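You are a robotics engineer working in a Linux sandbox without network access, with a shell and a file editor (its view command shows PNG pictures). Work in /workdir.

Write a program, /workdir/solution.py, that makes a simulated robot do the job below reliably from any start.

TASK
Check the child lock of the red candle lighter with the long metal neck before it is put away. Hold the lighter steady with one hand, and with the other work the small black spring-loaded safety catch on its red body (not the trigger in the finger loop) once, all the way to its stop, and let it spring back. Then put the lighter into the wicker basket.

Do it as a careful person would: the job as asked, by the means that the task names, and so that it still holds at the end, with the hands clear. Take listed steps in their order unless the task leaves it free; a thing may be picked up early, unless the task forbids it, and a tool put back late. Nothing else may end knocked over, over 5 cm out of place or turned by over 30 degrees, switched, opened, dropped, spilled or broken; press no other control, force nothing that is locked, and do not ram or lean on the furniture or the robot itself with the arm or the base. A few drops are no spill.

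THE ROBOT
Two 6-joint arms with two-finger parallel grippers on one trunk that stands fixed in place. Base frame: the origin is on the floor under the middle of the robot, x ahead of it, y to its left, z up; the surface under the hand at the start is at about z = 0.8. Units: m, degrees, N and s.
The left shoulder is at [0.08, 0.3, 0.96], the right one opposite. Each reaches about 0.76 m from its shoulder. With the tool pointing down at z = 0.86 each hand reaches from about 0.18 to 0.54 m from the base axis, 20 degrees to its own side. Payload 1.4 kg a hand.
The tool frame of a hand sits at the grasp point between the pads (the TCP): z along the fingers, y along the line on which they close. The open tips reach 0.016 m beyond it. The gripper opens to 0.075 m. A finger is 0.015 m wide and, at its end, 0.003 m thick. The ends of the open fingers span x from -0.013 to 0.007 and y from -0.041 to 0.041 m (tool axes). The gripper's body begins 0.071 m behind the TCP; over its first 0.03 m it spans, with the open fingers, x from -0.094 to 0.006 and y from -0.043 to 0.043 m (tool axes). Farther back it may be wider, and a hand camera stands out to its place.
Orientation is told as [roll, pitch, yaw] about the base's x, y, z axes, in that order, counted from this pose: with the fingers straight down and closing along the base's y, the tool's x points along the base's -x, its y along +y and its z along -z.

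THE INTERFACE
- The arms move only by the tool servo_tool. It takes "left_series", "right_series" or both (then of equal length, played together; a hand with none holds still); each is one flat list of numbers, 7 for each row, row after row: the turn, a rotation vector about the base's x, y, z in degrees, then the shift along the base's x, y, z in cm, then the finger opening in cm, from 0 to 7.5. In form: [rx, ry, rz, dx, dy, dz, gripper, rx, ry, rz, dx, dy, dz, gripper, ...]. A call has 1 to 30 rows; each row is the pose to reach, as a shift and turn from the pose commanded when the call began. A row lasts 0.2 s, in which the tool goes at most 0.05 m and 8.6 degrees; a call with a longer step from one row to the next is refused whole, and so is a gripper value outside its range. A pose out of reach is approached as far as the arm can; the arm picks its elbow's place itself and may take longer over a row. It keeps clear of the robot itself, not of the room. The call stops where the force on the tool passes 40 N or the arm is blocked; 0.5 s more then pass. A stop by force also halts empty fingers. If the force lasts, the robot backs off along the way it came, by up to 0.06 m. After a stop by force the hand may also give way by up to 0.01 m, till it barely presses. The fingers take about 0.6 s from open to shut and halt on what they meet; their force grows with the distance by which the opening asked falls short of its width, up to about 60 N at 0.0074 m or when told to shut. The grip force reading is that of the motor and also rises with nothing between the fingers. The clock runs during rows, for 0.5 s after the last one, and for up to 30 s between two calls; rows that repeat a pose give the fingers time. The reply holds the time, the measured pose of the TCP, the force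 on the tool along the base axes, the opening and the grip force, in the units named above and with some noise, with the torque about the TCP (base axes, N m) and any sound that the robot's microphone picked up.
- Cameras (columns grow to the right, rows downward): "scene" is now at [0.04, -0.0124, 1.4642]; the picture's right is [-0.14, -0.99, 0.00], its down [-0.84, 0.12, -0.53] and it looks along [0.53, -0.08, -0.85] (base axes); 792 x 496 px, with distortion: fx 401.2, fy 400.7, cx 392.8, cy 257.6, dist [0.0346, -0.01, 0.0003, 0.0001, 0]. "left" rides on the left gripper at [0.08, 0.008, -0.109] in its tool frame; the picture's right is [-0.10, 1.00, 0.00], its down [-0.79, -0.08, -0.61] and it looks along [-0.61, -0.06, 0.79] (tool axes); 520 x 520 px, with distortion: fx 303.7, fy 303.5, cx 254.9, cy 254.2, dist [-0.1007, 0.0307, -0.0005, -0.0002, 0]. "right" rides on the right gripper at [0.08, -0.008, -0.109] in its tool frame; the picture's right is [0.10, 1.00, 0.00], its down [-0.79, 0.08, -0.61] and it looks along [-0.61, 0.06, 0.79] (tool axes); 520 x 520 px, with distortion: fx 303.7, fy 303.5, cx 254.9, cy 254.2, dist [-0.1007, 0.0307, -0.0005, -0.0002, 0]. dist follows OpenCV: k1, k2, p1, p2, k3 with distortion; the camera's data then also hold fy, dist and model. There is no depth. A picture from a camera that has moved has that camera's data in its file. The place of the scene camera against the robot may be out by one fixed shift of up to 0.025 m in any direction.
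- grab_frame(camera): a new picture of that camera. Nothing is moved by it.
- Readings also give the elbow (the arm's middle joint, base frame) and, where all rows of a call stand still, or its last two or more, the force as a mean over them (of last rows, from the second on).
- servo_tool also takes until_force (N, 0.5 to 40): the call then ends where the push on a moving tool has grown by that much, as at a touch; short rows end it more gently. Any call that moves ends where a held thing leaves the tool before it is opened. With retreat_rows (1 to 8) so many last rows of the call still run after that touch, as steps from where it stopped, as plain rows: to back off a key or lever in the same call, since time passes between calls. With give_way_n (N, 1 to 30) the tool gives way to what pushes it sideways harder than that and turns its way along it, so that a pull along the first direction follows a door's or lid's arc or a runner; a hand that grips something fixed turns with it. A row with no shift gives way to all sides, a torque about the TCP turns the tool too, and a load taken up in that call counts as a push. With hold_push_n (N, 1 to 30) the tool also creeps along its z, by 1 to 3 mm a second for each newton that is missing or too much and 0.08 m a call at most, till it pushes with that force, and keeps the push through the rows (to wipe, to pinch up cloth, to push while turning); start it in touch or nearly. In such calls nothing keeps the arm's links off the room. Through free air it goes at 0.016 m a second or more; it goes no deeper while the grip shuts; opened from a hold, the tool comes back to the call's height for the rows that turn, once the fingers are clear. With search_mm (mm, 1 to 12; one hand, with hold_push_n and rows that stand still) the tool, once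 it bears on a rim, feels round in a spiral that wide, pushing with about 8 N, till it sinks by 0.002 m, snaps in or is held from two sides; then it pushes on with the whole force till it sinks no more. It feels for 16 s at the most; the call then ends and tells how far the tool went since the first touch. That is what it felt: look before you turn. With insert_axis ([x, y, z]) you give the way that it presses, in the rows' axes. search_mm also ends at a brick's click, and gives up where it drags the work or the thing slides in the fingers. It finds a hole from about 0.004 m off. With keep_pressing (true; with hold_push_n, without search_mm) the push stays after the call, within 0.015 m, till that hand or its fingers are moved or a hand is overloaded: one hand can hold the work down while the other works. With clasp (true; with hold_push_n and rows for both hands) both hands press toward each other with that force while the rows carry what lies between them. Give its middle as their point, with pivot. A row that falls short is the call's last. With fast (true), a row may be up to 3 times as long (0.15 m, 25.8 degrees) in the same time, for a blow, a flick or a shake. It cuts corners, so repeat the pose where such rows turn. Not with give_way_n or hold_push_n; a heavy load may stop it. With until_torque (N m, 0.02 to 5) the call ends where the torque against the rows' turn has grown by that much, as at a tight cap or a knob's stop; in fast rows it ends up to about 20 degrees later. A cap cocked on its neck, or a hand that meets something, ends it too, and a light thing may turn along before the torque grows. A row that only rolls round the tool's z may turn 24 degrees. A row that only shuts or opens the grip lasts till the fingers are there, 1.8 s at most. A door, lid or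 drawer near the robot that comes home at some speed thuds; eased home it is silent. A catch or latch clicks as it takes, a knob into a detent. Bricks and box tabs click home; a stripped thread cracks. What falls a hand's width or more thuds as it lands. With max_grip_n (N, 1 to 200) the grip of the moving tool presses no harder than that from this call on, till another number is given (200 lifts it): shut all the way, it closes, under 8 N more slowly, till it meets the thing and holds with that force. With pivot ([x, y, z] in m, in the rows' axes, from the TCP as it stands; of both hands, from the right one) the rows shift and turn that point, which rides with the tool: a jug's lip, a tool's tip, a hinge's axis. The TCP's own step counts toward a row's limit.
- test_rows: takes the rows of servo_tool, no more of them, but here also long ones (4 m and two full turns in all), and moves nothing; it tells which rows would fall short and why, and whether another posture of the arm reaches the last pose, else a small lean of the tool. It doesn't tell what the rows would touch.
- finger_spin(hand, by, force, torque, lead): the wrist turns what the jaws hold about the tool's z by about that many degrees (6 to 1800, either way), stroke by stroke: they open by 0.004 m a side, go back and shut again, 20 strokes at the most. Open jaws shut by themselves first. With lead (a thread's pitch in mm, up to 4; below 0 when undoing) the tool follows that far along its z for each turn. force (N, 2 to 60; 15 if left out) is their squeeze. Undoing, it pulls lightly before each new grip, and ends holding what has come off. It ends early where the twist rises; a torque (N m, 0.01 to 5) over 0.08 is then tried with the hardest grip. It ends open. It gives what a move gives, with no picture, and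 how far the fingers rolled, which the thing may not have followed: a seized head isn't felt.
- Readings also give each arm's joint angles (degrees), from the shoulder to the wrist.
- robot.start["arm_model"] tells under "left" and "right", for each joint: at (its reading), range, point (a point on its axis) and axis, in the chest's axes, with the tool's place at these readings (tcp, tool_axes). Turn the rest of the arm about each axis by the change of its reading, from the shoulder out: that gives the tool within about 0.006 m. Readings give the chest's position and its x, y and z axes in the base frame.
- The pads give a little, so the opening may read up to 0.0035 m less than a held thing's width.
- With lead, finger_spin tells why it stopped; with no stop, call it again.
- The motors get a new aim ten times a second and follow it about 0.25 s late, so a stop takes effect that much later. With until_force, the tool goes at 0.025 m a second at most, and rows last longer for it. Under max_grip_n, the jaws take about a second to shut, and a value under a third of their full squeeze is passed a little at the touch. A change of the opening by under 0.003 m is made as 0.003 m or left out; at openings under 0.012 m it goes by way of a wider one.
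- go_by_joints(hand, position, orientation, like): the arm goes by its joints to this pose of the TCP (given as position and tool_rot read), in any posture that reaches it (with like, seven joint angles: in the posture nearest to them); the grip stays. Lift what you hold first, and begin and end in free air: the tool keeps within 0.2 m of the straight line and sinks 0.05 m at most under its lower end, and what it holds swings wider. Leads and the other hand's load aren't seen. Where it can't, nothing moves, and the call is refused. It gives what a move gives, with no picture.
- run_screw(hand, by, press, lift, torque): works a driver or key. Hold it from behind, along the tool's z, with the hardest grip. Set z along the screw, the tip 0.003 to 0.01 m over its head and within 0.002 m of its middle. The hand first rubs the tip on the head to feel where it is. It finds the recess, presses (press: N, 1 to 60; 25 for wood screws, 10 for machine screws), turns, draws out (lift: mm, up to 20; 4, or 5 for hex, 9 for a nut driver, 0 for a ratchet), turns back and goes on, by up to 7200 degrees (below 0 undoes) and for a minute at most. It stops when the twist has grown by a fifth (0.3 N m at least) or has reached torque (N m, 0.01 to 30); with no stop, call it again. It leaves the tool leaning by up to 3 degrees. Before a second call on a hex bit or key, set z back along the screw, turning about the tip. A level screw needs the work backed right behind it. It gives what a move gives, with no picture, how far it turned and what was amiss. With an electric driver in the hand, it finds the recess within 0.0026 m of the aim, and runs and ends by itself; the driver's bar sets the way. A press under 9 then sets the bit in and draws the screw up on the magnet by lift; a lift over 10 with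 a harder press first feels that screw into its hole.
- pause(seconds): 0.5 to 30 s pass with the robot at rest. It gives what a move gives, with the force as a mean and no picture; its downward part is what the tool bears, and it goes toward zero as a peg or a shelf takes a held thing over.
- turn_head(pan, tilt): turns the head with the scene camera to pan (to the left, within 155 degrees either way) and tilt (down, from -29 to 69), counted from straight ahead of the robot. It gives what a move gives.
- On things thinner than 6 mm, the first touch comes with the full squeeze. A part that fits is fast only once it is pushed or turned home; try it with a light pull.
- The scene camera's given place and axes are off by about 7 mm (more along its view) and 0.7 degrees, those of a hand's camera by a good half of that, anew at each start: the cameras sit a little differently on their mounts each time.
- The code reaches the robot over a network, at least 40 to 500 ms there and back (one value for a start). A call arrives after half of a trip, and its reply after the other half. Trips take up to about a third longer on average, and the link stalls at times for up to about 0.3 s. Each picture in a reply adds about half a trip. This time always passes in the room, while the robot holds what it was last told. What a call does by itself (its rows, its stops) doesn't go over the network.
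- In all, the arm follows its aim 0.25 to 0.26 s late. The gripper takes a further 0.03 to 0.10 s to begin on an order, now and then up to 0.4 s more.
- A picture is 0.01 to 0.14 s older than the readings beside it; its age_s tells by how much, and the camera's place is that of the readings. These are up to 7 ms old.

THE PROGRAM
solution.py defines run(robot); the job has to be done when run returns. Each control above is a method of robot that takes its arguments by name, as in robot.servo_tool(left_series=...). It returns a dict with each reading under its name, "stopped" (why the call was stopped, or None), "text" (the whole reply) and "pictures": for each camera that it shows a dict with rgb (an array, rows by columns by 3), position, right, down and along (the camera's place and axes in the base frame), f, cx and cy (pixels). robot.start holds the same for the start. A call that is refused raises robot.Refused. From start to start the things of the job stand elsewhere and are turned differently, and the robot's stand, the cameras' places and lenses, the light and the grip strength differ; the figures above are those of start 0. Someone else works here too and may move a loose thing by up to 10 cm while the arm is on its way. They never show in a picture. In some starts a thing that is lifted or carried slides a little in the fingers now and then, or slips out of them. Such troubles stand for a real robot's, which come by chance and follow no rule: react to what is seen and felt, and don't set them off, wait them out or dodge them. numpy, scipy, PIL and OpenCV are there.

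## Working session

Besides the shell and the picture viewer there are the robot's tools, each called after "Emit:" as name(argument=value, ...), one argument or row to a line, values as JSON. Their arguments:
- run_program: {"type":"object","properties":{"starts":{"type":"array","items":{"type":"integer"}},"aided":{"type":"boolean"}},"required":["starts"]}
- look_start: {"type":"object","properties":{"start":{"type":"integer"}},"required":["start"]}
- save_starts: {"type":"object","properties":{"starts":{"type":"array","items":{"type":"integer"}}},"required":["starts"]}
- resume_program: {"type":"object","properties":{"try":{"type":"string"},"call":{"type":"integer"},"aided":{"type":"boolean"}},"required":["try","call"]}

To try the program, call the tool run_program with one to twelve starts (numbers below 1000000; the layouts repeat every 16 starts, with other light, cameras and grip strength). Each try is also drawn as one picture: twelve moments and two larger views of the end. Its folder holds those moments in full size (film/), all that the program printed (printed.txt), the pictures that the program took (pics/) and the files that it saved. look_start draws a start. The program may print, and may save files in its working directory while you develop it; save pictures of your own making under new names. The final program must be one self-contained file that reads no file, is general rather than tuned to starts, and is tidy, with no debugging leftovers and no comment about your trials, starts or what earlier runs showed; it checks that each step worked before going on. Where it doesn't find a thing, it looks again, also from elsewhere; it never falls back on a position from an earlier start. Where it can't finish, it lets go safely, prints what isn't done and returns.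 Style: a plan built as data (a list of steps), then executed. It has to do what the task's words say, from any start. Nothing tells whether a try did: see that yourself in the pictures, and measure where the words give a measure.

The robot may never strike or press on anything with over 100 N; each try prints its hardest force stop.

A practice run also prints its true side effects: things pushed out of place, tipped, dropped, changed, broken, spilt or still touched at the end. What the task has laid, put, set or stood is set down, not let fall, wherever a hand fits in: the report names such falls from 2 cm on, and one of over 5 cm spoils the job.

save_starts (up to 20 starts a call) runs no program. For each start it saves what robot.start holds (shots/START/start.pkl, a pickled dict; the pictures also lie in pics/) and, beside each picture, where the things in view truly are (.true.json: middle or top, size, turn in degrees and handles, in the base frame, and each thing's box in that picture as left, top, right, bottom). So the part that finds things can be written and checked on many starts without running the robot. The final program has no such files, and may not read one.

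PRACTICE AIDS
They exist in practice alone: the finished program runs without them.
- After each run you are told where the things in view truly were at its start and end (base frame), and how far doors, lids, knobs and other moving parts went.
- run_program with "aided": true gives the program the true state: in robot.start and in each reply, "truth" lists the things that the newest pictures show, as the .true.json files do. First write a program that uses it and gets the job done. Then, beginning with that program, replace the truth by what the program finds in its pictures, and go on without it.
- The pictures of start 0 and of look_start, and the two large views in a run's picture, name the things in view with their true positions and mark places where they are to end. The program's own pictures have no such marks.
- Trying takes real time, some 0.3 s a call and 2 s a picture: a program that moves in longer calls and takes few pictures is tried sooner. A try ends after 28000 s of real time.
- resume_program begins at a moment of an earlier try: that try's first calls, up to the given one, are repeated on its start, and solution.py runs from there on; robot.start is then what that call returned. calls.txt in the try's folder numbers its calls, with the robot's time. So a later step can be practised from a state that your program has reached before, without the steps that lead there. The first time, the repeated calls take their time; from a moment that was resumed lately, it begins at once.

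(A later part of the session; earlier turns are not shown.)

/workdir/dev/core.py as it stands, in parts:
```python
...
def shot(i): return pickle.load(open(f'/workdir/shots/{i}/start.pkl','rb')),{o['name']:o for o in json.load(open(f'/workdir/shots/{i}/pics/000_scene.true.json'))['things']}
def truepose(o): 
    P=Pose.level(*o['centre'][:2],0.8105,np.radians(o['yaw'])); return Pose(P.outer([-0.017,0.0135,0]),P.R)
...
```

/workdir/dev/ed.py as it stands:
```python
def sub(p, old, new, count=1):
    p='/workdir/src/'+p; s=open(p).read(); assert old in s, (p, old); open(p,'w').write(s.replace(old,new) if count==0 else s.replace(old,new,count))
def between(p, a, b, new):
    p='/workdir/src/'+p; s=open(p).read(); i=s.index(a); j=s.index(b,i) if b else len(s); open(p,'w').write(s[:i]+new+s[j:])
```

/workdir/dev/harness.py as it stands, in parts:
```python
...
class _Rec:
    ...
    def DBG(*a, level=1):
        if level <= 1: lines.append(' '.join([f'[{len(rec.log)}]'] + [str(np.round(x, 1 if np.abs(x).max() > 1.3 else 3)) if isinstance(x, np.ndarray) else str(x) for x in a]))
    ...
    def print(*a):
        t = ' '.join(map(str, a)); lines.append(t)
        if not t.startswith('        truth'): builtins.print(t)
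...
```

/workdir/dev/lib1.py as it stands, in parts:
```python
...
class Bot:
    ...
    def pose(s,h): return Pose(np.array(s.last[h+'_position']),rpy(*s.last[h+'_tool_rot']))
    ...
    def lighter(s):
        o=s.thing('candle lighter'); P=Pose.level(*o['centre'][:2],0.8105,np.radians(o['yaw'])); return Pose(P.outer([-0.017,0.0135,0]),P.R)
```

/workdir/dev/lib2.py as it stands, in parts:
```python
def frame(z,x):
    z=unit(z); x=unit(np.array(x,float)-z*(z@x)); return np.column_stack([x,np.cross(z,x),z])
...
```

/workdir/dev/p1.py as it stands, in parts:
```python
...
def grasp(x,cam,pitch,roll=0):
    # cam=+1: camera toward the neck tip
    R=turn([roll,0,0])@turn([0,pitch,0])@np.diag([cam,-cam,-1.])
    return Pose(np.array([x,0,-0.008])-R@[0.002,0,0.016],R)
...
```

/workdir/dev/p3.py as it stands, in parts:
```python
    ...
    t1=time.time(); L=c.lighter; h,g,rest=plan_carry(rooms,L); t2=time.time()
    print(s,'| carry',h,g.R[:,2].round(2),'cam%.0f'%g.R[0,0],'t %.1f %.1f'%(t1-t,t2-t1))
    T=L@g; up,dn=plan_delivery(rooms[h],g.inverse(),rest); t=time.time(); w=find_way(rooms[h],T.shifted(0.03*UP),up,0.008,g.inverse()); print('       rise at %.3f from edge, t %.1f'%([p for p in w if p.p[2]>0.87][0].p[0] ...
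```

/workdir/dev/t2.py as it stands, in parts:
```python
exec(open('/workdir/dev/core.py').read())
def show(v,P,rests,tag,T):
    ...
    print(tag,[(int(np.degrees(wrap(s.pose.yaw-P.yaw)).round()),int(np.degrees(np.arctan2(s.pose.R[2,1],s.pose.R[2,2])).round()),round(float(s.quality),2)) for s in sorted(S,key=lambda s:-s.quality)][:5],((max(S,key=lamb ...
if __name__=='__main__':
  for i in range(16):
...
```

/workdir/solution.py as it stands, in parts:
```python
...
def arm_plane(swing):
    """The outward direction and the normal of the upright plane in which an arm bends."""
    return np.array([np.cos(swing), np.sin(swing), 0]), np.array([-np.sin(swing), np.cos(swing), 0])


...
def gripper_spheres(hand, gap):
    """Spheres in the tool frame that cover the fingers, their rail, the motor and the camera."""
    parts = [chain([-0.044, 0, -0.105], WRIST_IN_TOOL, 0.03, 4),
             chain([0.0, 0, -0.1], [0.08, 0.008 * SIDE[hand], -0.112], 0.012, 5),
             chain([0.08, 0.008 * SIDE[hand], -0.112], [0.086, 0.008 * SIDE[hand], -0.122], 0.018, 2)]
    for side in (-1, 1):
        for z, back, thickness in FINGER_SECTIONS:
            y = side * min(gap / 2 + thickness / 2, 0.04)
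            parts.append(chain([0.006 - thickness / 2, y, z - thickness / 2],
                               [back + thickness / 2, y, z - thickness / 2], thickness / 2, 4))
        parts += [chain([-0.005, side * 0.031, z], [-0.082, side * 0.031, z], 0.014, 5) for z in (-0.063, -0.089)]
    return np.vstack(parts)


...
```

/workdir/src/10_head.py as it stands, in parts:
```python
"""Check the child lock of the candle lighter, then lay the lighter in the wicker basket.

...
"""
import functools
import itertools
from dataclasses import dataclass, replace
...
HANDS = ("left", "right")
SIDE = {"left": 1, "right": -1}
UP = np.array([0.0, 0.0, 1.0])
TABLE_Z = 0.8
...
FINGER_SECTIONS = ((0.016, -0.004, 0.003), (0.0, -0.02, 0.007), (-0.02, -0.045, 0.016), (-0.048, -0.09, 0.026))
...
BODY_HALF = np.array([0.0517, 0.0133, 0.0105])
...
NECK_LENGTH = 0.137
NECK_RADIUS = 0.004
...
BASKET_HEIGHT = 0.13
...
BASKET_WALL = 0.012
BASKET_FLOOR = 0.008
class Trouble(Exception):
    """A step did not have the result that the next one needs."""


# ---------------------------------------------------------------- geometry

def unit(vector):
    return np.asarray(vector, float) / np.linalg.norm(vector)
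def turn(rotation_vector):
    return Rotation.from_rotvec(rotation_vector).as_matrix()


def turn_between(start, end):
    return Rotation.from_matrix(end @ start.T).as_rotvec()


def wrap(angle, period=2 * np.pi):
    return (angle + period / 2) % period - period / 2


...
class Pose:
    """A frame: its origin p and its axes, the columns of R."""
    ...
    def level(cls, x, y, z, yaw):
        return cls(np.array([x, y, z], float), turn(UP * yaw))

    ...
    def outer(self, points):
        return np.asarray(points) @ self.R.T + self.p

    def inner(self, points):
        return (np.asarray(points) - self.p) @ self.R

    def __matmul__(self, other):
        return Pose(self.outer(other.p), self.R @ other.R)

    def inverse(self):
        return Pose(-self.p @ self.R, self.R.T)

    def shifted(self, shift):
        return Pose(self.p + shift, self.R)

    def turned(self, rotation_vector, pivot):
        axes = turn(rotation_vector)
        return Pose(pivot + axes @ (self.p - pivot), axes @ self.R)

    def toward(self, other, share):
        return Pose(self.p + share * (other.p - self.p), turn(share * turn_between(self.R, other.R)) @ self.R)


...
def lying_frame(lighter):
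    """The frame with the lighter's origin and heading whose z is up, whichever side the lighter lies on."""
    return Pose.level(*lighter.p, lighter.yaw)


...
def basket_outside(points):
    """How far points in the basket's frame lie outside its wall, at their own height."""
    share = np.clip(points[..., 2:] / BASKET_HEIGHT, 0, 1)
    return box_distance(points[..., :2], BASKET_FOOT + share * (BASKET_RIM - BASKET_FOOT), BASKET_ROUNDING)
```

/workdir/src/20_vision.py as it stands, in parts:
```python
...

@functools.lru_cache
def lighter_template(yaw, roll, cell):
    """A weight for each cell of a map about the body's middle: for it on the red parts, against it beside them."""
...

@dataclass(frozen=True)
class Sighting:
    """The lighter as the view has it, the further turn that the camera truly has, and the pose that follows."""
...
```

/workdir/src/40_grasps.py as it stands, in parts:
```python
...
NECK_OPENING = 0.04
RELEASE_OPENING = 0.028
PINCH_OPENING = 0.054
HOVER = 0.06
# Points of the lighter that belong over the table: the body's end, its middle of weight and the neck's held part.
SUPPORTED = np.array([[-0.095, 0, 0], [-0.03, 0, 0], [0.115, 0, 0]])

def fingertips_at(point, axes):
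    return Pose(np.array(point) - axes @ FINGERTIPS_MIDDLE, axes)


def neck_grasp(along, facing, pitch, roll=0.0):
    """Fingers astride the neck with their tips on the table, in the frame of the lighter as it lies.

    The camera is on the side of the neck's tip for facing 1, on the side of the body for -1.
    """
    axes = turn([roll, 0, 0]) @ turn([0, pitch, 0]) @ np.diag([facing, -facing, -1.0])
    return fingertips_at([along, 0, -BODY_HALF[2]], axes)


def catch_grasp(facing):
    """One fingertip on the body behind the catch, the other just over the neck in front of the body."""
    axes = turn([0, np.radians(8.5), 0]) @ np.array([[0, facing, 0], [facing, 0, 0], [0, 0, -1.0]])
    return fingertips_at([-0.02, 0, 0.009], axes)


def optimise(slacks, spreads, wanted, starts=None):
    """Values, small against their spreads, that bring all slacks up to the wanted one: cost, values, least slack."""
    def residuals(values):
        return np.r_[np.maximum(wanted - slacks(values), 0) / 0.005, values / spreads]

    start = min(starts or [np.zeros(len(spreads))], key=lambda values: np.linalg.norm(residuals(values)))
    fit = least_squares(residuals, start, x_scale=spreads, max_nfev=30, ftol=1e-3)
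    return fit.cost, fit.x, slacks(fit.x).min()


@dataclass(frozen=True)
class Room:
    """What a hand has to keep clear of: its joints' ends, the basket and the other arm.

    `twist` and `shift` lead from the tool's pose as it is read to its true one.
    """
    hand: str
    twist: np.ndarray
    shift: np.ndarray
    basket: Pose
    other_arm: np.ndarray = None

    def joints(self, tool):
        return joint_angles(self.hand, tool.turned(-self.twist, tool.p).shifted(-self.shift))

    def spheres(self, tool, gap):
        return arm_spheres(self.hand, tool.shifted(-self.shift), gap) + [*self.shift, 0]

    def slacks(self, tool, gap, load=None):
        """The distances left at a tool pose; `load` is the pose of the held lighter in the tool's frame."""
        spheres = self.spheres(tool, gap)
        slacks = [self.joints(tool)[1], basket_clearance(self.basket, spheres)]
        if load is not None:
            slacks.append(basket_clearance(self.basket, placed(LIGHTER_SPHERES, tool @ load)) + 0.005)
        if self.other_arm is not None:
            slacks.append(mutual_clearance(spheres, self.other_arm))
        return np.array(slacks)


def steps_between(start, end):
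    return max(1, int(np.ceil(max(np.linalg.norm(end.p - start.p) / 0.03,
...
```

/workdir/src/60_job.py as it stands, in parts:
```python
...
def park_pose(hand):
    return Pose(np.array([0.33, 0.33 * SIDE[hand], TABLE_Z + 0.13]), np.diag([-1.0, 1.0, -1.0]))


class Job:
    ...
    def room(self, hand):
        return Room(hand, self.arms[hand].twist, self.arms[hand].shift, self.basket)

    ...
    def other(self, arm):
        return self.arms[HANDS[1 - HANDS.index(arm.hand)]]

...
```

```bash
cd /workdir && mkdir -p dev/old3 && cp src/*.py dev/old3/ && cat > src/30_arm.py <<'E'


# ---------------------------------------------------------------- the arms and the room they need

SHOULDER = np.array([0.06, 0.3, 0.96])
SHOULDER_OFFSET, UPPER_ARM, FOREARM, WRIST_LINK = 0.02, 0.264, 0.2522, 0.074
ELBOW_OFFSET = np.radians(13.76)
WRIST_IN_TOOL = np.array([-0.044, 0.0, -0.1663])
JOINT_RANGES = np.radians([[-148, 173], [-88, 118], [-90, 175], [-88, 88], [2, 178], [-118, 118]])


def swung(direction, toward, angle):
    """A direction turned by an angle toward another that is square to it."""
    return np.cos(angle)[..., None] * direction + np.sin(angle)[..., None] * toward


def arm_plane(swing):
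    """The outward direction and the normal of the upright plane in which an arm bends."""
    ahead, left, _ = np.eye(3)
    return swung(ahead, left, swing), swung(left, -ahead, swing)


def joint_angles(hand, tool):
    """The six joint angles for a tool pose; for one that is too far away, the elbow is bent backward."""
    side = SIDE[hand]
    wrist = tool.outer(WRIST_IN_TOOL) - SHOULDER * [1, side, 1]
    swing = np.arctan2(wrist[1], wrist[0])
    outward, normal = arm_plane(swing)
    fingers = tool.R[:, 2]
    pitch = np.arctan2(fingers @ outward, fingers[2]) % (2 * np.pi)
    out, up = wrist @ outward - SHOULDER_OFFSET - WRIST_LINK * np.sin(pitch), wrist[2] - WRIST_LINK * np.cos(pitch)
    cosine = (out ** 2 + up ** 2 - UPPER_ARM ** 2 - FOREARM ** 2) / (2 * UPPER_ARM * FOREARM)
    bend = np.arccos(cosine) if cosine < 1 else -np.arccosh(cosine)
    lift = np.arctan2(out, up) - np.arctan2(FOREARM * np.sin(bend), UPPER_ARM + FOREARM * np.cos(bend))
    elbow = bend + ELBOW_OFFSET
    unrolled = swung(outward, -UP, pitch)
    roll = np.arctan2(-tool.R[:, 1] @ unrolled, tool.R[:, 0] @ unrolled)
    return np.array([-side * swing, lift, elbow, pitch - lift - elbow,
                     np.pi / 2 + side * np.arcsin(np.clip(fingers @ normal, -1, 1)), -side * roll])


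def reach_slack(angles):
    """About how far the tool may move before the arm is stretched or a joint is at its end."""
    bend = angles[..., 2] - ELBOW_OFFSET
    to_limit = np.minimum(angles - JOINT_RANGES[:, 0], JOINT_RANGES[:, 1] - angles).min(-1)
    return np.minimum(0.15 * to_limit, 0.095 * bend * np.abs(bend))


def arm_posture(hand, angles):
    """For rows of joint angles: tool poses, places of shoulder, elbow, forearm's end and wrist, and hinge axes."""
    side = SIDE[hand]
    swing, lift, elbow, nod, aside, roll = angles.T
    outward, normal = arm_plane(-side * swing)
    pitch, aside = lift + elbow + nod, side * (aside - np.pi / 2)
    links = [swung(UP, outward, angle) for angle in (lift, lift + elbow - ELBOW_OFFSET, pitch)]
    joints = np.cumsum([SHOULDER * [1, side, 1] + SHOULDER_OFFSET * outward,
                        UPPER_ARM * links[0], FOREARM * links[1], WRIST_LINK * links[2]], axis=0)
    hinge, across = swung(outward, -UP, pitch), swung(normal, -links[2], aside)
    axes = np.stack([swung(hinge, across, -side * roll), swung(across, -hinge, -side * roll),
                     swung(links[2], normal, aside)], -1)
    return Pose(joints[3] - axes @ WRIST_IN_TOOL, axes), joints, hinge


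def as_spheres(centres, radii):
    """Spheres as rows of x, y, z and radius."""
    return np.concatenate([centres, np.broadcast_to(radii, centres[..., :1].shape)], -1)


def chain(start, end, radius, count):
    return as_spheres(np.linspace(start, end, count, axis=-2), radius)


def placed(spheres, pose):
    return as_spheres(spheres[:, :3] @ np.swapaxes(pose.R, -1, -2) + pose.p[..., None, :], spheres[:, 3:])


@functools.lru_cache
def gripper_spheres(hand, gap):
    """Spheres in the tool frame that cover the fingers, their rail, the motor and the camera."""
    parts = [chain([-0.044, 0, -0.105], WRIST_IN_TOOL, 0.03, 4),
             chain([0.0, 0, -0.1], [0.08, 0.008 * SIDE[hand], -0.112], 0.012, 5),
             chain([0.08, 0.008 * SIDE[hand], -0.112], [0.086, 0.008 * SIDE[hand], -0.122], 0.018, 2)]
    for side in (-1, 1):
        for z, back, thickness in FINGER_SECTIONS:
            y = side * min(gap / 2 + thickness / 2, 0.04)
            parts.append(chain([0.006 - thickness / 2, y, z - thickness / 2],
                               [back + thickness / 2, y, z - thickness / 2], thickness / 2, 4))
        parts += [chain([-0.005, side * 0.031, z], [-0.082, side * 0.031, z], 0.014, 5) for z in (-0.063, -0.089)]
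    return np.vstack(parts)


LIGHTER_SPHERES = np.vstack([chain([-0.092, 0, 0], [-0.011, 0, 0], 0.0135, 6),
                             chain([-0.047, -0.034, 0], [-0.01, -0.034, 0], 0.004, 3),
                             chain([0.0, 0, 0], [NECK_LENGTH, 0, 0], NECK_RADIUS, 9)])


def basket_clearance(basket, spheres, hollow=True):
    """The least distance from spheres to the basket's wall or, if it isn't taken as hollow, to all of it."""
    points = basket.inner(spheres[..., :3])
    aside, above = basket_outside(points) + BASKET_WALL / 2, points[..., 2] - (BASKET_HEIGHT - BASKET_WALL / 2)
    beyond = np.stack([np.abs(aside) if hollow else aside, above])
    distances = np.hypot(*np.maximum(beyond, 0)) + np.minimum(beyond.max(0), 0)
    return np.min(distances - BASKET_WALL / 2 - spheres[..., 3], axis=-1)


def table_clearance(spheres):
    return np.min(spheres[..., 2] - spheres[..., 3], axis=-1) - TABLE_Z


def mutual_clearance(some, others):
    rows = some.reshape(-1, 4)
    distances = (cdist(rows[:, :3], others[:, :3]) - others[:, 3]).min(1) - rows[:, 3]
    return distances.reshape(some.shape[:-1]).min(-1)
E
cat > /tmp/e.py <<'E'
exec(open('/workdir/dev/ed.py').read())
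sub('10_head.py','return Pose(self.outer(other.p), self.R @ other.R)','return Pose(self.R @ other.p + self.p, self.R @ other.R)')
sub('20_vision.py','@functools.lru_cache\ndef lighter_template','@functools.lru_cache(maxsize=None)\ndef lighter_template')
between('40_grasps.py','def optimise(','@dataclass(frozen=True)\nclass Check','''def optimise(slacks, spreads, wanted, starts=None):
    """Values, small against their spreads, that bring all slacks up to the wanted ones: cost, values, slacks."""
    def residuals(values):
        return np.r_[np.maximum(wanted - slacks(values), 0).ravel() / 0.005, values / spreads]

    start = min(starts or [np.zeros(len(spreads))], key=lambda values: np.linalg.norm(residuals(values)))
    fit = least_squares(residuals, start, x_scale=spreads, max_nfev=30, ftol=3e-3)
    return fit.cost, fit.x, slacks(fit.x)


@dataclass(frozen=True)
class Room:
    """What a hand has to keep clear of: its joints' ends, the basket and the other arm.

    `twist` and `shift` lead from the tool's pose as it is read to its true one.
    """
    hand: str
    twist: np.ndarray
    shift: np.ndarray
    basket: Pose
    table_edge: float
    other_arm: np.ndarray = None

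    def joints(self, tool):
        return joint_angles(self.hand, tool.turned(-self.twist, tool.p).shifted(-self.shift))

    def posture(self, angles, gap):
        """The tool's true poses at these joint angles, and spheres that cover the arm with its gripper."""
        tool, joints, hinge = arm_posture(self.hand, angles)
        tool = Pose(tool.p + self.shift, turn(self.twist) @ tool.R)
        shoulder, elbow, forearm, wrist = joints - joints[3] + tool.p + tool.R @ WRIST_IN_TOOL
        return tool, np.concatenate([placed(gripper_spheres(self.hand, round(gap, 3)), tool),
                                     chain(shoulder, elbow, 0.05, 6), chain(elbow, forearm, 0.047, 8),
                                     chain(wrist, wrist - 0.055 * hinge, 0.036, 3)], -2)

    def spheres(self, tool, gap):
        return self.posture(self.joints(tool), gap)[1]

    def slacks(self, tools, gap, load=None):
        """The distances left at tool poses, the reach first; `load` is the held lighter's pose in the tool's frame."""
        angles = np.array([self.joints(tool) for tool in tools])
        tools, spheres = self.posture(angles, gap)
        slacks = [reach_slack(angles), basket_clearance(self.basket, spheres)]
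        if load is not None:
            slacks.append(basket_clearance(self.basket, placed(LIGHTER_SPHERES, tools @ load)) + 0.005)
        if self.other_arm is not None:
            slacks.append(mutual_clearance(spheres, self.other_arm))
        return np.column_stack(slacks)

    def passing_slacks(self, angles, gap, load):
        """The distances left on a way through the air, each with the one wanted and the least that will do.

        A load is to stay low while it is near the table's edge.
        """
        tools, spheres = self.posture(angles, gap)
        slacks = [(reach_slack(angles), 0.025, 0.006), (table_clearance(spheres), 0.05, 0.025),
                  (basket_clearance(self.basket, spheres, hollow=False), 0.04, 0.015),
                  (mutual_clearance(spheres, self.other_arm), 0.05, 0.015)]
        if load is not None:
            held = placed(LIGHTER_SPHERES, tools @ load)
            x, _, z = held[:, 3, :3].T
            slacks += [(table_clearance(held), 0.035, 0.015),
                       (basket_clearance(self.basket, held, hollow=False), 0.035, 0.012),
                       ((x - self.table_edge - 0.5 * (z - TABLE_Z)) / 3, 0.017, -np.inf)]
        return [np.transpose(column) for column in zip(*slacks)]


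def strides_between(start, end):
    """The length of a move, counted in rows of an easy pace."""
    return max(np.linalg.norm(end.p - start.p) / 0.03, np.linalg.norm(turn_between(start.R, end.R)) / np.radians(6))


def line(start, end, count=1):
    """At least `count` poses on the straight way from start to end."""
    count = max(count, int(np.ceil(strides_between(start, end))))
    return [start.toward(end, step / count) for step in range(1, count + 1)]


def paced(poses):
    """Poses, a stride apart at most, on the way through these."""
    marks = np.cumsum([0] + [strides_between(*pair) + 1e-9 for pair in zip(poses, poses[1:])])
    places = np.interp(np.linspace(0, marks[-1], int(marks[-1]) + 2)[1:-1], marks, np.arange(len(poses)))
    return [poses[int(place)].toward(poses[int(place) + 1], place % 1) for place in places] + poses[-1:]


def find_way(room, start, end, gap, load=None):
    """Tool poses from start to end: an even turn of the joints, with as much of a detour as is needed."""
    shares, orders = np.linspace(0, 1, 25), np.arange(1, 5)
    first, last = room.joints(start), room.joints(end)
    even, waves = first + np.outer(shares, last - first), np.sin(np.pi * np.outer(shares, orders))

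    def angles_of(values):
        return even + waves @ values.reshape(-1, 6)

    def slacks(values):
        return room.passing_slacks(angles_of(values), gap, load)[0]

    at_ends, wanted, least = room.passing_slacks(even[[0, -1]], gap, load)
    growth = 0.01 * strides_between(start, end) * shares[:, None]
    wanted = np.minimum(wanted, np.minimum(at_ends[0] + growth, at_ends[1] + growth[::-1]))
    least = np.minimum(least, wanted - 0.008)
    middle = room.posture(even[len(even) // 2], gap)[0]
    for rise, back in ((0.0, 0.0), (0.1, 0.04), (0.2, 0.1)):
        detour = np.r_[room.joints(middle.shifted([-back, 0, rise])) - room.joints(middle), np.zeros(18)]
        cost, values, left = optimise(slacks, np.repeat(0.3 / orders, 6), wanted, [detour])
        DBG('way', room.hand, 'cost %.1f' % cost, 'slack', left.min(0) * 1000, 'short', (left - wanted).min(0) * 1000, level=1 + (cost < 10))  #D
        if np.all(left > least):
            tools = room.posture(angles_of(values)[1:-1], gap)[0]
            return paced([start, *map(Pose, tools.p, tools.R), end])
    raise Blocked(f"the {room.hand} arm has no free way")


''')
sub('10_head.py','''    """A step did not have the result that the next one needs."""
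''','''    """A step did not have the result that the next one needs."""


class Blocked(Trouble):
    """A hand can't get to its work in the way that was chosen."""
''')
E
python /tmp/e.py; sed -n '/^class Check/,$p' src/40_grasps.py | head -5
```

```text
class Check:
    """Who does what at the check of the catch, and where the lighter lies for it."""
    holder: str
    hold: Pose
    worker: str
```

```bash
cd /workdir && cat > /tmp/e.py <<'E'
exec(open('/workdir/dev/ed.py').read())
between('40_grasps.py','def neck_grasp(','def catch_grasp','''def raised(grasp, height):
    """A grasp drawn back to a height above it, across the lighter as far as its fingers lean that way."""
    return grasp.shifted(height * np.array([0, grasp.R[1, 2] / grasp.R[2, 2], 1]))


def neck_grasp(along, facing, pitch, roll):
    """Fingers astride the neck with their tips on the table, in the frame of the lighter as it lies.

    The camera is on the side of the neck's tip for facing 1, on the side of the body for -1.
    """
    axes = turn([roll, 0, 0]) @ turn([0, pitch, 0]) @ np.diag([facing, -facing, -1.0])
    return raised(fingertips_at([along, 0, 0], axes), -BODY_HALF[2])


def free_neck_grasp(facing, values):
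    """A grasp from which the camera sees the body: upright and near the neck's root where the values are small."""
    along = np.interp(values[0], [0, 1], [0.028, 0.11] if facing > 0 else [0.017, 0.045])
    return neck_grasp(along, facing, *np.clip(values[1:3], -0.65, 0.65))


def grasp_slacks(room, lighter, grasp):
    return room.slacks([lying_frame(lighter) @ raised(grasp, height) for height in (0, HOVER)], NECK_OPENING).ravel()


GRASP_SPREADS = [0.4, 0.12, 0.08]
GRASP_STARTS = [np.array(start) for start in itertools.product((0.0, 0.7), (0.0, -0.4, 0.4), (0.0, -0.5, 0.5))]


''')
between('40_grasps.py','@dataclass(frozen=True)\nclass Check',None,'''@dataclass(frozen=True)
class Take:
    """A hand with its grasp, under the name of the choice that led to it."""
    choice: tuple
    hand: str
    grasp: Pose


@dataclass(frozen=True)
class Check:
    """Who holds the lighter and who works the catch, where the lighter lies for it, and the room that is left."""
    hold: Take
    pinch: Take
    lighter: Pose
    slack: float


def plan_check(rooms, lighter, setbacks, may_move):
    """The best way for two hands to get at the lighter, where it lies or, if it may be moved, nearby."""
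    plans = []
    for (holder, worker), facing in itertools.product(itertools.permutations(HANDS), (1, -1)):
        choice = "check", holder, facing

        def arrange(values):
            x, y, yaw = values[1:] if may_move else np.zeros(3)
            return Check(Take(choice, holder, neck_grasp(0.115, 1, np.radians(30), values[0])),
                         Take(choice, worker, catch_grasp(facing)),
                         lighter.turned(UP * yaw, lighter.p).shifted([x, y, 0]), 0)

        def slacks(values):
            check = arrange(values)
            hold, pinch = check.lighter @ check.hold.grasp, check.lighter @ check.pinch.grasp
            beside = replace(rooms[worker], other_arm=rooms[holder].spheres(hold, 0.0))
            down, over = beside.slacks([pinch, pinch.shifted(HOVER / 2 * UP)], PINCH_OPENING)
            return np.r_[rooms[holder].slacks([hold], NECK_OPENING)[0], down, over[0] + 0.015,
                         check.lighter.outer(SUPPORTED)[:, 0] - beside.table_edge + [0.02, -0.01, 0.015]]

        cost, values, left = optimise(slacks, [0.05, 0.03, 0.03, 0.3][:4 if may_move else 1], 0.035)
        plans.append((cost + SETBACK_COST * setbacks[choice], replace(arrange(values), slack=left.min())))
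    return min(plans, key=lambda plan: plan[0])[1]


def plan_shift(rooms, lighter, goal, setbacks):
    """A hand, and its grasp of the neck, that can slide the lighter to the goal."""
    plans = []
    for hand, facing in itertools.product(HANDS, (1, -1)):
        def slacks(values):
            return np.r_[[grasp_slacks(rooms[hand], pose, free_neck_grasp(facing, values)) for pose in (lighter, goal)]]

        cost, values, left = optimise(slacks, GRASP_SPREADS, 0.03, GRASP_STARTS)
        take = Take(("shift", hand, facing), hand, free_neck_grasp(facing, values))
        if left.min() > 0.003:
            plans.append((cost + SETBACK_COST * setbacks[take.choice], take))
    if not plans:
        raise Trouble("no hand can get at the lighter's neck")
    return min(plans, key=lambda plan: plan[0])[1]


def delivery_poses(basket, load, resting, values):
    """The tool's pose above the basket and the one at which the held lighter meets the basket's floor.

    `resting` is the turn in the basket's frame at which the lighter would lie flat along the basket.
    """
    along, across, yaw, roll, steepness = values
    axes = turn(UP * yaw) @ turn([roll, 0, 0]) @ resting
    lowest = np.min(LIGHTER_SPHERES[:, :3] @ axes[2] - LIGHTER_SPHERES[:, 3])
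    down = basket @ Pose(np.array([along, across, BASKET_FLOOR - lowest]), axes) @ load.inverse()
    way_up = (0.3 + steepness) * UP - (0.7 - steepness) * down.R[:, 2]
    return down.shifted(way_up / way_up[2] * (BASKET_HEIGHT + 0.025)), down


def delivery_slacks(room, load, resting, values):
    """The distances left on the way down into the basket; the reach counts for more than the others."""
    above, down = delivery_poses(room.basket, load, resting, values)
    tools = [down.shifted(share * (above.p - down.p)) for share in (0.0, 0.3, 0.5, 0.7, 1.0)]
    return (room.slacks(tools, RELEASE_OPENING, load) * [1.7, 1, 1]).ravel()


DELIVERY_SPREADS = [0.05, 0.03, 0.3, 0.25, 0.3]
DELIVERY_STARTS = [np.array([along, 0.05 * roll, 0, roll, 0.2])
                   for along in (-0.02, 0.02) for roll in (-0.7, -0.5, -0.25, 0, 0.25, 0.5, 0.7)]


def plan_carry(rooms, lighter, setbacks):
    """The hand and its grasp, and the lighter's turn in the basket, that leave the most room; None if none do."""
    frame, plans = lying_frame(lighter), []
    for hand, facing in itertools.product(HANDS, (1, -1)):
        def pick_slacks(values):
            return grasp_slacks(rooms[hand], lighter, free_neck_grasp(facing, values))

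        _, pick, left = optimise(pick_slacks, GRASP_SPREADS, 0.03, GRASP_STARTS)
        for heading in (0, np.pi) if left.min() > 0.003 else ():
            resting = turn(UP * heading) @ frame.R.T @ lighter.R

            def slacks(values):
                load = (frame @ free_neck_grasp(facing, values)).inverse() @ lighter
                return np.r_[pick_slacks(values), delivery_slacks(rooms[hand], load, resting, values[3:])]

            starts = [np.r_[pick, start] for start in DELIVERY_STARTS]
            cost, values, left = optimise(slacks, GRASP_SPREADS + DELIVERY_SPREADS, 0.03, starts)
            swing = wrap(rooms[hand].basket.yaw + heading - lighter.yaw)
            take = Take(("carry", hand, facing, round(swing / np.pi)), hand, free_neck_grasp(facing, values))
            DBG('carry', hand, facing, 'swing %.0f' % np.degrees(swing), 'cost %.1f slack %.0f' % (cost, left.min() * 1000), np.round(values, 3), level=2)  #D
            if left.min() > 0:
                cost += 3 * swing ** 2 + 2 * (facing > 0) + SETBACK_COST * setbacks[take.choice]
                plans.append((cost, (take, resting)))
    return min(plans, key=lambda plan: plan[0])[1] if plans else None


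def plan_delivery(room, load, resting):
    """The tool's poses above the basket and on its floor for the lighter as it now sits in the fingers."""
    slacks = functools.partial(delivery_slacks, room, load, resting)
    _, values, left = optimise(slacks, DELIVERY_SPREADS, 0.03, DELIVERY_STARTS)
    DBG('delivery slack %.0f' % (left.min() * 1000), np.round(values, 3))  #D
    if left.min() < -0.005:
        raise Blocked("the hand doesn't reach the basket's floor")
    return delivery_poses(room.basket, load, resting, values)
''')
sub('40_grasps.py','HOVER = 0.06\n','HOVER = 0.06\nSETBACK_COST = 25\n')
sub('40_grasps.py','np.r_[[grasp_slacks(rooms[hand], pose, free_neck_grasp(facing, values)) for pose in (lighter, goal)]]','''np.array([grasp_slacks(rooms[hand], pose, grasp) for pose in (lighter, goal)])''')
sub('40_grasps.py','''            return np.array([grasp_slacks(''','''            grasp = free_neck_grasp(facing, values)
            return np.array([grasp_slacks(''')
sub('10_head.py','import functools\n','import collections\nimport functools\n')
E
python /tmp/e.py; cat > dev/p5.py <<'E'
exec(open('/workdir/dev/core.py').read())
DBG_LEVEL=int(sys.argv[1]); SB=collections.Counter()
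def setup(i):
    st,Tr=shot(i); b=Tr['wicker basket']; B=Pose.level(*b['centre'][:2],0.8,np.radians(b['yaw'])); L=truepose(Tr['candle lighter'])
    E=[o['centre'][0] for n,o in Tr.items() if 'drawer' in n][0]-0.207
    return {h:Room(h,np.zeros(3),np.zeros(3),B,E) for h in HANDS},L,E
def way(rooms,h,a,b,gap,other,load=None):
    o=HANDS[1-HANDS.index(h)]; r=replace(rooms[h],other_arm=rooms[o].spheres(other or park_pose(o),0.01)); t=time.time()
    try: w=find_way(r,a,b,gap,load)
    except Trouble as e: return f'FAIL {time.time()-t:.1f}s'
    s=r.passing_slacks(np.array([r.joints(p) for p in w]),gap,load)[0].min(0)
    x=''
    if load is not None: x=' rise@%.0f'%(1000*([(p@load).outer([-0.04,0,0])[0] for p in w if (p@load).p[2]>0.9]+[9])[0]-1000*r.table_edge)
    return f'n{len(w)} z{max(p.p[2] for p in w):.2f} {(s*1000).round().astype(int).tolist()}{x} {time.time()-t:.1f}s'
if __name__=='__main__':
  for i in map(int,sys.argv[2:]) if len(sys.argv)>2 else range(16):
    rooms,L,E=setup(i)
    t=time.time(); c=plan_check(rooms,L,SB,False); s=f'{i} {c.hold.hand} slack {c.slack*1000:.0f}'
    if c.slack<0.018:
        c=plan_check(rooms,L,SB,True); k=plan_shift(rooms,L,c.lighter,SB); g=k.grasp
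        s+=f' -> {c.hold.hand} {c.slack*1000:.0f} move {((c.lighter.p-L.p)[:2]*1000).round()} {np.degrees(wrap(c.lighter.yaw-L.yaw)):.0f} by {k.choice} x{g.p[0]*1000:.0f} z{g.R[:,2].round(2)}'
    t1=time.time(); L=c.lighter; k,rest=plan_carry(rooms,L,SB); t2=time.time(); g=k.grasp; h=k.hand
    print(s,'|',k.choice,'x%.0f'%(g.p[0]*1000),g.R[:,2].round(2),'t %.1f %.1f'%(t1-t,t2-t1))
    T=L@g; up,dn=plan_delivery(rooms[h],g.inverse(),rest)
    H=L@c.hold.grasp; P=(L@raised(c.pinch.grasp,HOVER)).shifted(-0.025*L.R[:,0])
    print('   hold',way(rooms,c.hold.hand,park_pose(c.hold.hand),(L@raised(c.hold.grasp,HOVER)).shifted(-0.055*L.R[:,0]),0.075,None),'pinch',way(rooms,c.pinch.hand,park_pose(c.pinch.hand),P,0.075,H))
    print('   carry',way(rooms,h,T.shifted(0.04*UP),up,0.008,None,g.inverse()),'deliv',(rooms[h].slacks([up.toward(dn,s) for s in np.linspace(0,1,9)],0.028,g.inverse()).min(0)*1000).round(),'back',way(rooms,h,up,park_pose(h),0.075,None))
E
python dev/p5.py 0
```

```text
0 left slack 27 | ('carry', 'left', 1, 1) x25 [ 0.06  0.01 -1.  ] t 0.1 0.6
   hold n14 z0.92 [68, 58, 124, 331] 0.1s pinch n12 z0.93 [23, 74, 84, 58] 0.1s
   carry n28 z0.99 [20, 46, 40, 223, 45, 33, 11] rise@155 0.6s deliv [14. 15. 27.] back n16 z1.01 [27, 110, 35, 301] 0.3s
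1 left slack -58 -> right 28 move [-34.  51.] -1 by ('shift', 'right', 1) x26 z[ 0.  0. -1.] | ('carry', 'left', 1, 0) x22 [ 0.25  0.08 -0.97] t 0.5 1.0
   hold n12 z0.92 [70, 58, 113, 309] 0.0s pinch n13 z0.93 [8, 74, 54, 58] 0.1s
   carry n13 z1.00 [38, 54, 48, 173, 53, 33, 26] rise@149 0.7s deliv [12.  7. 26.] back n17 z1.01 [48, 110, 32, 287] 0.7s
2 left slack -9 -> left 28 move [-42.   0.] -5 by ('shift', 'left', 1) x26 z[ 0.  0. -1.] | ('carry', 'right', -1, 0) x18 [ 0.04 -0.02 -1.  ] t 0.4 0.8
   hold n15 z0.92 [67, 58, 40, 263] 0.4s pinch n9 z0.93 [52, 74, 40, 58] 0.4s
   carry n11 z1.00 [17, 55, 34, 165, 51, 33, 37] rise@171 0.7s deliv [17. 29. 30.] back n17 z1.01 [25, 110, 30, 259] 0.4s
3 left slack 28 | ('carry', 'right', -1, 0) x18 [ 0.06 -0.03 -1.  ] t 0.1 0.9
   hold n16 z0.93 [67, 58, 40, 227] 0.2s pinch n8 z0.93 [60, 74, 40, 58] 0.2s
   carry n11 z0.99 [18, 56, 34, 208, 52, 33, 32] rise@167 0.7s deliv [18. 30. 30.] back n16 z1.00 [26, 110, 32, 298] 0.2s
4 right slack 16 -> right 28 move [-13.   2.] 24 by ('shift', 'left', 1) x26 z[ 0.  0. -1.] | ('carry', 'right', 1, 0) x36 [-0.05  0.03 -1.  ] t 0.3 0.9
   hold n10 z0.92 [73, 58, 68, 329] 0.0s pinch n14 z0.94 [7, 74, 30, 58] 0.3s
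   carry n12 z0.99 [17, 53, 35, 230, 52, 33, 33] rise@160 0.6s deliv [17. 27. 30.] back n16 z1.00 [26, 110, 35, 346] 0.2s
5 left slack -20 -> left 23 move [-62.  10.] -23 by ('shift', 'left', 1) x26 z[-0.   -0.01 -1.  ] | ('carry', 'left', -1, 0) x25 [-0.11 -0.03 -0.99] t 0.4 0.9
   hold n20 z0.93 [63, 55, 40, 266] 0.4s pinch n27 z0.93 [29, 74, 61, 50] 0.0s
   carry n10 z0.99 [17, 63, 34, 191, 58, 33, 17] rise@114 0.3s deliv [17. 33. 30.] back n16 z1.00 [25, 110, 33, 261] 0.4s
6 left slack 27 | ('carry', 'right', -1, 0) x17 [ 0.15 -0.05 -0.99] t 0.1 0.8
   hold n18 z0.93 [64, 58, 40, 204] 0.1s pinch n7 z0.93 [54, 74, 65, 58] 0.0s
   carry n11 z1.00 [18, 54, 34, 237, 48, 33, 9] rise@103 0.7s deliv [17. 27. 29.] back n17 z1.00 [26, 110, 29, 310] 0.2s
7 right slack 28 | ('carry', 'right', 1, 0) x42 [-0.05  0.02 -1.  ] t 0.0 0.7
   hold n20 z0.93 [63, 58, 42, 156] 0.0s pinch n6 z0.92 [61, 74, 96, 58] 0.0s
   carry n13 z0.99 [18, 49, 41, 93, 47, 33, 17] rise@151 0.5s deliv [17. 23. 30.] back n17 z1.01 [26, 110, 34, 299] 0.3s
8 left slack -15 -> left 28 move [-18. -42.] 22 by ('shift', 'left', 1) x26 z[ 0.  0. -1.] | ('carry', 'left', -1, 0) x19 [ 0.02 -0.04 -1.  ] t 0.4 0.9
   hold n19 z0.93 [63, 58, 77, 363] 0.0s pinch n14 z0.93 [18, 74, 40, 58] 0.7s
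   carry n12 z0.99 [17, 52, 34, 202, 49, 33, 15] rise@134 0.7s deliv [17. 29. 34.] back n16 z1.00 [25, 110, 28, 235] 0.3s
9 right slack 4 -> right 28 move [-25.   6.] 5 by ('shift', 'left', -1) x19 z[ 0.  0. -1.] | ('carry', 'right', 1, 0) x37 [-0.07  0.03 -1.  ] t 0.4 1.2
   hold n16 z0.93 [65, 58, 40, 192] 0.3s pinch n7 z0.93 [61, 74, 38, 58] 0.2s
   carry n11 z0.99 [17, 59, 36, 112, 58, 33, 19] rise@125 0.4s deliv [17. 27. 30.] back n17 z1.00 [26, 110, 34, 301] 0.3s
10 left slack 27 | ('carry', 'right', -1, 0) x18 [ 0.08 -0.02 -1.  ] t 0.1 0.9
   hold n14 z0.92 [68, 58, 56, 234] 0.0s pinch n9 z0.93 [44, 74, 35, 58] 0.2s
   carry n11 z0.99 [18, 61, 34, 204, 58, 33, 37] rise@174 0.4s deliv [17. 28. 29.] back n17 z1.00 [26, 110, 29, 324] 0.2s
11 right slack 28 | ('carry', 'right', 1, 0) x28 [-0.1   0.04 -0.99] t 0.1 0.8
   hold n16 z0.92 [66, 58, 64, 278] 0.0s pinch n10 z0.93 [51, 74, 73, 58] 0.0s
   carry n12 z0.99 [17, 50, 38, 188, 49, 33, 14] rise@145 0.4s deliv [17. 27. 29.] back n16 z1.00 [26, 110, 35, 329] 0.3s
12 right slack 28 | ('carry', 'right', 1, 0) x39 [-0.06  0.04 -1.  ] t 0.1 1.0
   hold n18 z0.93 [63, 58, 52, 244] 0.0s pinch n9 z0.93 [31, 74, 55, 58] 0.0s
   carry n12 z0.99 [18, 59, 39, 183, 58, 33, 40] rise@189 0.7s deliv [17. 28. 30.] back n17 z1.00 [26, 110, 34, 402] 0.3s
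13 right slack 28 | ('carry', 'right', 1, 0) x37 [-0.05  0.01 -1.  ] t 0.1 0.7
   hold n13 z0.92 [69, 58, 73, 303] 0.0s pinch n11 z0.93 [27, 74, 41, 58] 0.0s
   carry n11 z0.99 [17, 55, 40, 211, 54, 33, 33] rise@169 0.7s deliv [16. 23. 27.] back n18 z1.01 [24, 110, 34, 300] 0.3s
14 left slack -4 -> left 28 move [-37.  -0.] -6 by ('shift', 'left', 1) x26 z[ 0.  0. -1.] | ('carry', 'right', -1, 0) x22 [-0.14 -0.04 -0.99] t 0.3 0.7
   hold n16 z0.92 [66, 58, 40, 235] 0.4s pinch n9 z0.93 [61, 74, 40, 58] 0.4s
   carry n14 z1.01 [17, 52, 34, 163, 48, 33, 16] rise@107 0.4s deliv [17. 29. 31.] back n25 z1.01 [23, 110, 33, 234] 0.2s
15 left slack 9 -> left 27 move [30.  3.] -7 by ('shift', 'left', 1) x26 z[ 0.  0. -1.] | ('carry', 'right', -1, 0) x17 [ 0.09 -0.03 -1.  ] t 0.4 1.0
   hold n21 z0.93 [62, 58, 40, 225] 0.5s pinch n9 z0.93 [60, 74, 40, 58] 0.4s
   carry n11 z0.99 [17, 53, 34, 191, 47, 33, 11] rise@128 0.7s deliv [17. 27. 30.] back n16 z1.00 [25, 110, 32, 254] 0.2s
```

```bash
cd /workdir && python dev/p5.py 2 0 1 | grep -v ' way '
```

```text
    carry left 1 swing -11 cost 73.0 slack -11 [ 1.346  0.054 -0.045 -0.015  0.021 -0.163 -0.442 -0.004]
    carry left 1 swing 169 cost 10.6 slack 15 [-0.071 -0.059  0.01   0.029 -0.031 -0.161 -0.699  0.288]
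    carry right -1 swing -11 cost 212.7 slack -11 [-0.046 -0.073  0.013 -0.129  0.024 -0.    -0.536  0.039]
    carry right -1 swing 169 cost 22.2 slack 6 [ 0.349  0.035 -0.013  0.003 -0.02   0.191 -0.788  0.324]
0 left slack 27 | ('carry', 'left', 1, 1) x25 [ 0.06  0.01 -1.  ] t 0.1 0.7
    delivery slack 15 [ 0.029 -0.03  -0.157 -0.697  0.272]
   hold n14 z0.92 [68, 58, 124, 331] 0.1s pinch n12 z0.93 [23, 74, 84, 58] 0.1s
   carry n28 z0.99 [20, 46, 40, 223, 45, 33, 11] rise@155 0.6s deliv [14. 15. 27.] back n16 z1.01 [27, 110, 35, 301] 0.3s
    carry left 1 swing -154 cost 135.0 slack -9 [-0.     0.05  -0.003  0.103  0.011 -0.097 -0.505  0.017]
    carry left 1 swing 26 cost 25.0 slack 4 [-0.001 -0.248  0.079  0.027 -0.018 -0.105 -0.636  0.335]
    carry left -1 swing -154 cost 31.4 slack 3 [ 0.794 -0.085 -0.043 -0.003 -0.041 -0.226 -0.812  0.402]
    carry left -1 swing 26 cost 173.2 slack -12 [ 0.144  0.064  0.002  0.037  0.068 -0.089 -0.644 -0.064]
    carry right 1 swing -154 cost 18.4 slack 10 [-0.071 -0.069 -0.009 -0.029 -0.034  0.209 -0.719  0.332]
    carry right 1 swing 26 cost 111.9 slack -8 [ 0.339 -0.042  0.001 -0.056 -0.005  0.004 -0.621  0.117]
1 left slack -58 -> right 28 move [-34.  51.] -1 by ('shift', 'right', 1) x26 z[ 0.  0. -1.] | ('carry', 'left', 1, 0) x22 [ 0.25  0.08 -0.97] t 0.4 1.0
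    delivery slack 7 [ 0.026 -0.035 -0.126 -0.743  0.288]
   hold n12 z0.92 [70, 58, 113, 309] 0.0s pinch n13 z0.93 [8, 74, 54, 58] 0.1s
   carry n13 z1.00 [38, 54, 48, 173, 53, 33, 26] rise@149 0.7s deliv [12.  7. 26.] back n17 z1.01 [48, 110, 32, 287] 0.7s
```

```bash
cd /workdir && cat > /tmp/e.py <<'E'
exec(open('/workdir/dev/ed.py').read())
sub('40_grasps.py','''    `resting` is the turn in the basket's frame at which the lighter would lie flat along the basket.
    """
    along, across, yaw, roll, steepness = values
    axes = turn(UP * yaw) @ turn([roll, 0, 0]) @ resting
''','''    `resting` is the turn in the basket's frame at which the lighter would lie flat along the basket. It may be
    rolled, and dipped a little so that the body's end meets the floor first.
    """
    along, across, yaw, roll, steepness, dip = values
    axes = turn(UP * yaw) @ turn([0, -np.clip(dip, 0, 0.22) * resting[0, 0], 0]) @ turn([roll, 0, 0]) @ resting
''')
sub('40_grasps.py','''DELIVERY_SPREADS = [0.05, 0.03, 0.3, 0.25, 0.3]
DELIVERY_STARTS = [np.array([along, 0.05 * roll, 0, roll, 0.2])
                   for along in (-0.02, 0.02) for roll in (-0.7, -0.5, -0.25, 0, 0.25, 0.5, 0.7)]''','''DELIVERY_SPREADS = [0.05, 0.03, 0.3, 0.25, 0.3, 0.05]
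DELIVERY_STARTS = [np.array([along, 0.05 * roll, 0, roll, 0.2, 0.2 * abs(roll)])
                   for along in (-0.02, 0.02) for roll in (-0.75, -0.5, -0.25, 0, 0.25, 0.5, 0.75)]''')
E
python /tmp/e.py; python dev/p5.py 2 0 1 7 12| grep -v ' way '
```

```text
    carry left 1 swing -11 cost 19.2 slack 16 [ 0.948 -0.185 -0.061  0.017 -0.007 -0.533 -0.604  0.298  0.15 ]
    carry left 1 swing 169 cost 10.4 slack 20 [-0.001 -0.026 -0.001  0.026 -0.026 -0.196 -0.68   0.238  0.13 ]
    carry right -1 swing -11 cost 193.5 slack -9 [ 0.664  0.018  0.016 -0.076  0.081  0.201 -0.417 -0.19   0.146]
    carry right -1 swing 169 cost 21.3 slack 12 [ 0.66   0.073 -0.058  0.001 -0.026  0.084 -0.862  0.288  0.116]
0 left slack 27 | ('carry', 'left', 1, 0) x101 [ 0.18 -0.06 -0.98] t 0.1 0.8
    delivery slack 15 [ 0.015 -0.011 -0.498 -0.621  0.3    0.151]
   hold n14 z0.92 [68, 58, 124, 331] 0.1s pinch n12 z0.93 [23, 74, 84, 58] 0.1s
   carry n15 z1.01 [17, 45, 40, 270, 48, 33, 12] rise@130 0.6s deliv [15. 15. 25.] back n21 z1.01 [25, 110, 40, 388] 0.3s
    carry left 1 swing -154 cost 16.7 slack 27 [-0.039 -0.041 -0.039  0.011  0.166 -0.074 -0.33   0.066 -0.008]
    carry left 1 swing 26 cost 19.8 slack 10 [-0.    -0.094 -0.008  0.028 -0.022 -0.225 -0.749  0.335  0.139]
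    carry left -1 swing -154 cost 28.9 slack 7 [ 0.241  0.065 -0.002  0.003 -0.022 -0.097 -0.779  0.27   0.15 ]
    carry left -1 swing 26 cost 176.9 slack -13 [ 0.427  0.205  0.021  0.046  0.061 -0.216 -0.638 -0.099  0.085]
    carry right 1 swing -154 cost 13.5 slack 16 [-0.016 -0.086 -0.024 -0.025 -0.02   0.197 -0.639  0.281  0.138]
    carry right 1 swing 26 cost 89.4 slack -3 [ 0.151 -0.165  0.059 -0.103 -0.016  0.136 -0.593  0.154  0.128]
1 left slack -58 -> right 28 move [-34.  51.] -1 by ('shift', 'right', 1) x26 z[ 0.  0. -1.] | ('carry', 'left', 1, 0) x25 [ 0.09 -0.01 -1.  ] t 0.5 0.9
    delivery slack 11 [ 0.028 -0.024 -0.236 -0.758  0.34   0.149]
   hold n12 z0.92 [70, 58, 113, 309] 0.1s pinch n13 z0.93 [8, 74, 54, 58] 0.2s
   carry n13 z1.01 [17, 55, 59, 150, 51, 33, 27] rise@149 0.8s deliv [13. 11. 27.] back n17 z1.01 [25, 110, 41, 282] 0.9s
    carry left -1 swing 158 cost 2.8 slack 28 [ 0.125  0.073 -0.035 -0.01  -0.017 -0.102 -0.503  0.107  0.022]
    carry left -1 swing -22 cost 9.5 slack 22 [-0.003 -0.119  0.019  0.025 -0.033 -0.124 -0.672  0.266  0.111]
    carry right 1 swing 158 cost 5.5 slack 29 [ 0.152  0.037  0.033 -0.02  -0.019  0.102 -0.562  0.135  0.107]
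    carry right 1 swing -22 cost 5.5 slack 24 [ 0.172  0.038  0.041  0.007 -0.034  0.126 -0.608  0.178  0.042]
    carry right -1 swing 158 cost 236.2 slack -17 [ 2.162  0.37  -0.054 -0.057  0.049  0.331 -0.447 -0.083 -0.031]
    carry right -1 swing -22 cost 18.4 slack 15 [ 0.964  0.303 -0.104  0.028 -0.004 -0.08  -0.455  0.039  0.07 ]
7 right slack 28 | ('carry', 'right', 1, 0) x41 [-0.04  0.04 -1.  ] t 0.0 0.8
    delivery slack 25 [ 0.007 -0.035  0.162 -0.607  0.183  0.055]
   hold n20 z0.93 [63, 58, 42, 156] 0.1s pinch n6 z0.92 [61, 74, 96, 58] 0.1s
   carry n13 z1.00 [18, 50, 42, 91, 47, 33, 17] rise@142 0.5s deliv [17. 25. 29.] back n18 z1.01 [26, 110, 38, 305] 0.4s
    carry left -1 swing 169 cost 130.6 slack -14 [-0.073 -0.04  -0.073  0.078 -0.007 -0.189 -0.708  0.144  0.22 ]
    carry left -1 swing -11 cost 16.3 slack 27 [-0.005 -0.053  0.038  0.077  0.153 -0.126 -0.448 -0.067  0.013]
    carry right 1 swing 169 cost 1.8 slack 28 [ 0.022  0.012  0.004 -0.021 -0.012  0.008 -0.428 -0.089  0.018]
    carry right 1 swing -11 cost 2.1 slack 28 [ 0.167  0.053  0.037  0.011 -0.016 -0.004 -0.444 -0.006  0.005]
    carry right -1 swing 169 cost 13.3 slack 21 [ 0.723  0.19  -0.066 -0.028 -0.034  0.177 -0.536  0.12   0.12 ]
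    carry right -1 swing -11 cost 7.6 slack 24 [ 0.703  0.275 -0.017  0.023 -0.009 -0.068 -0.407  0.013  0.047]
12 right slack 28 | ('carry', 'right', 1, 0) x41 [-0.05  0.04 -1.  ] t 0.1 1.2
    delivery slack 28 [ 0.012 -0.016 -0.001 -0.441 -0.007 -0.   ]
   hold n18 z0.93 [63, 58, 52, 244] 0.1s pinch n9 z0.93 [31, 74, 55, 58] 0.1s
   carry n12 z0.99 [17, 58, 39, 185, 56, 33, 41] rise@191 1.0s deliv [17. 27. 30.] back n17 z1.00 [26, 110, 34, 402] 0.3s
```

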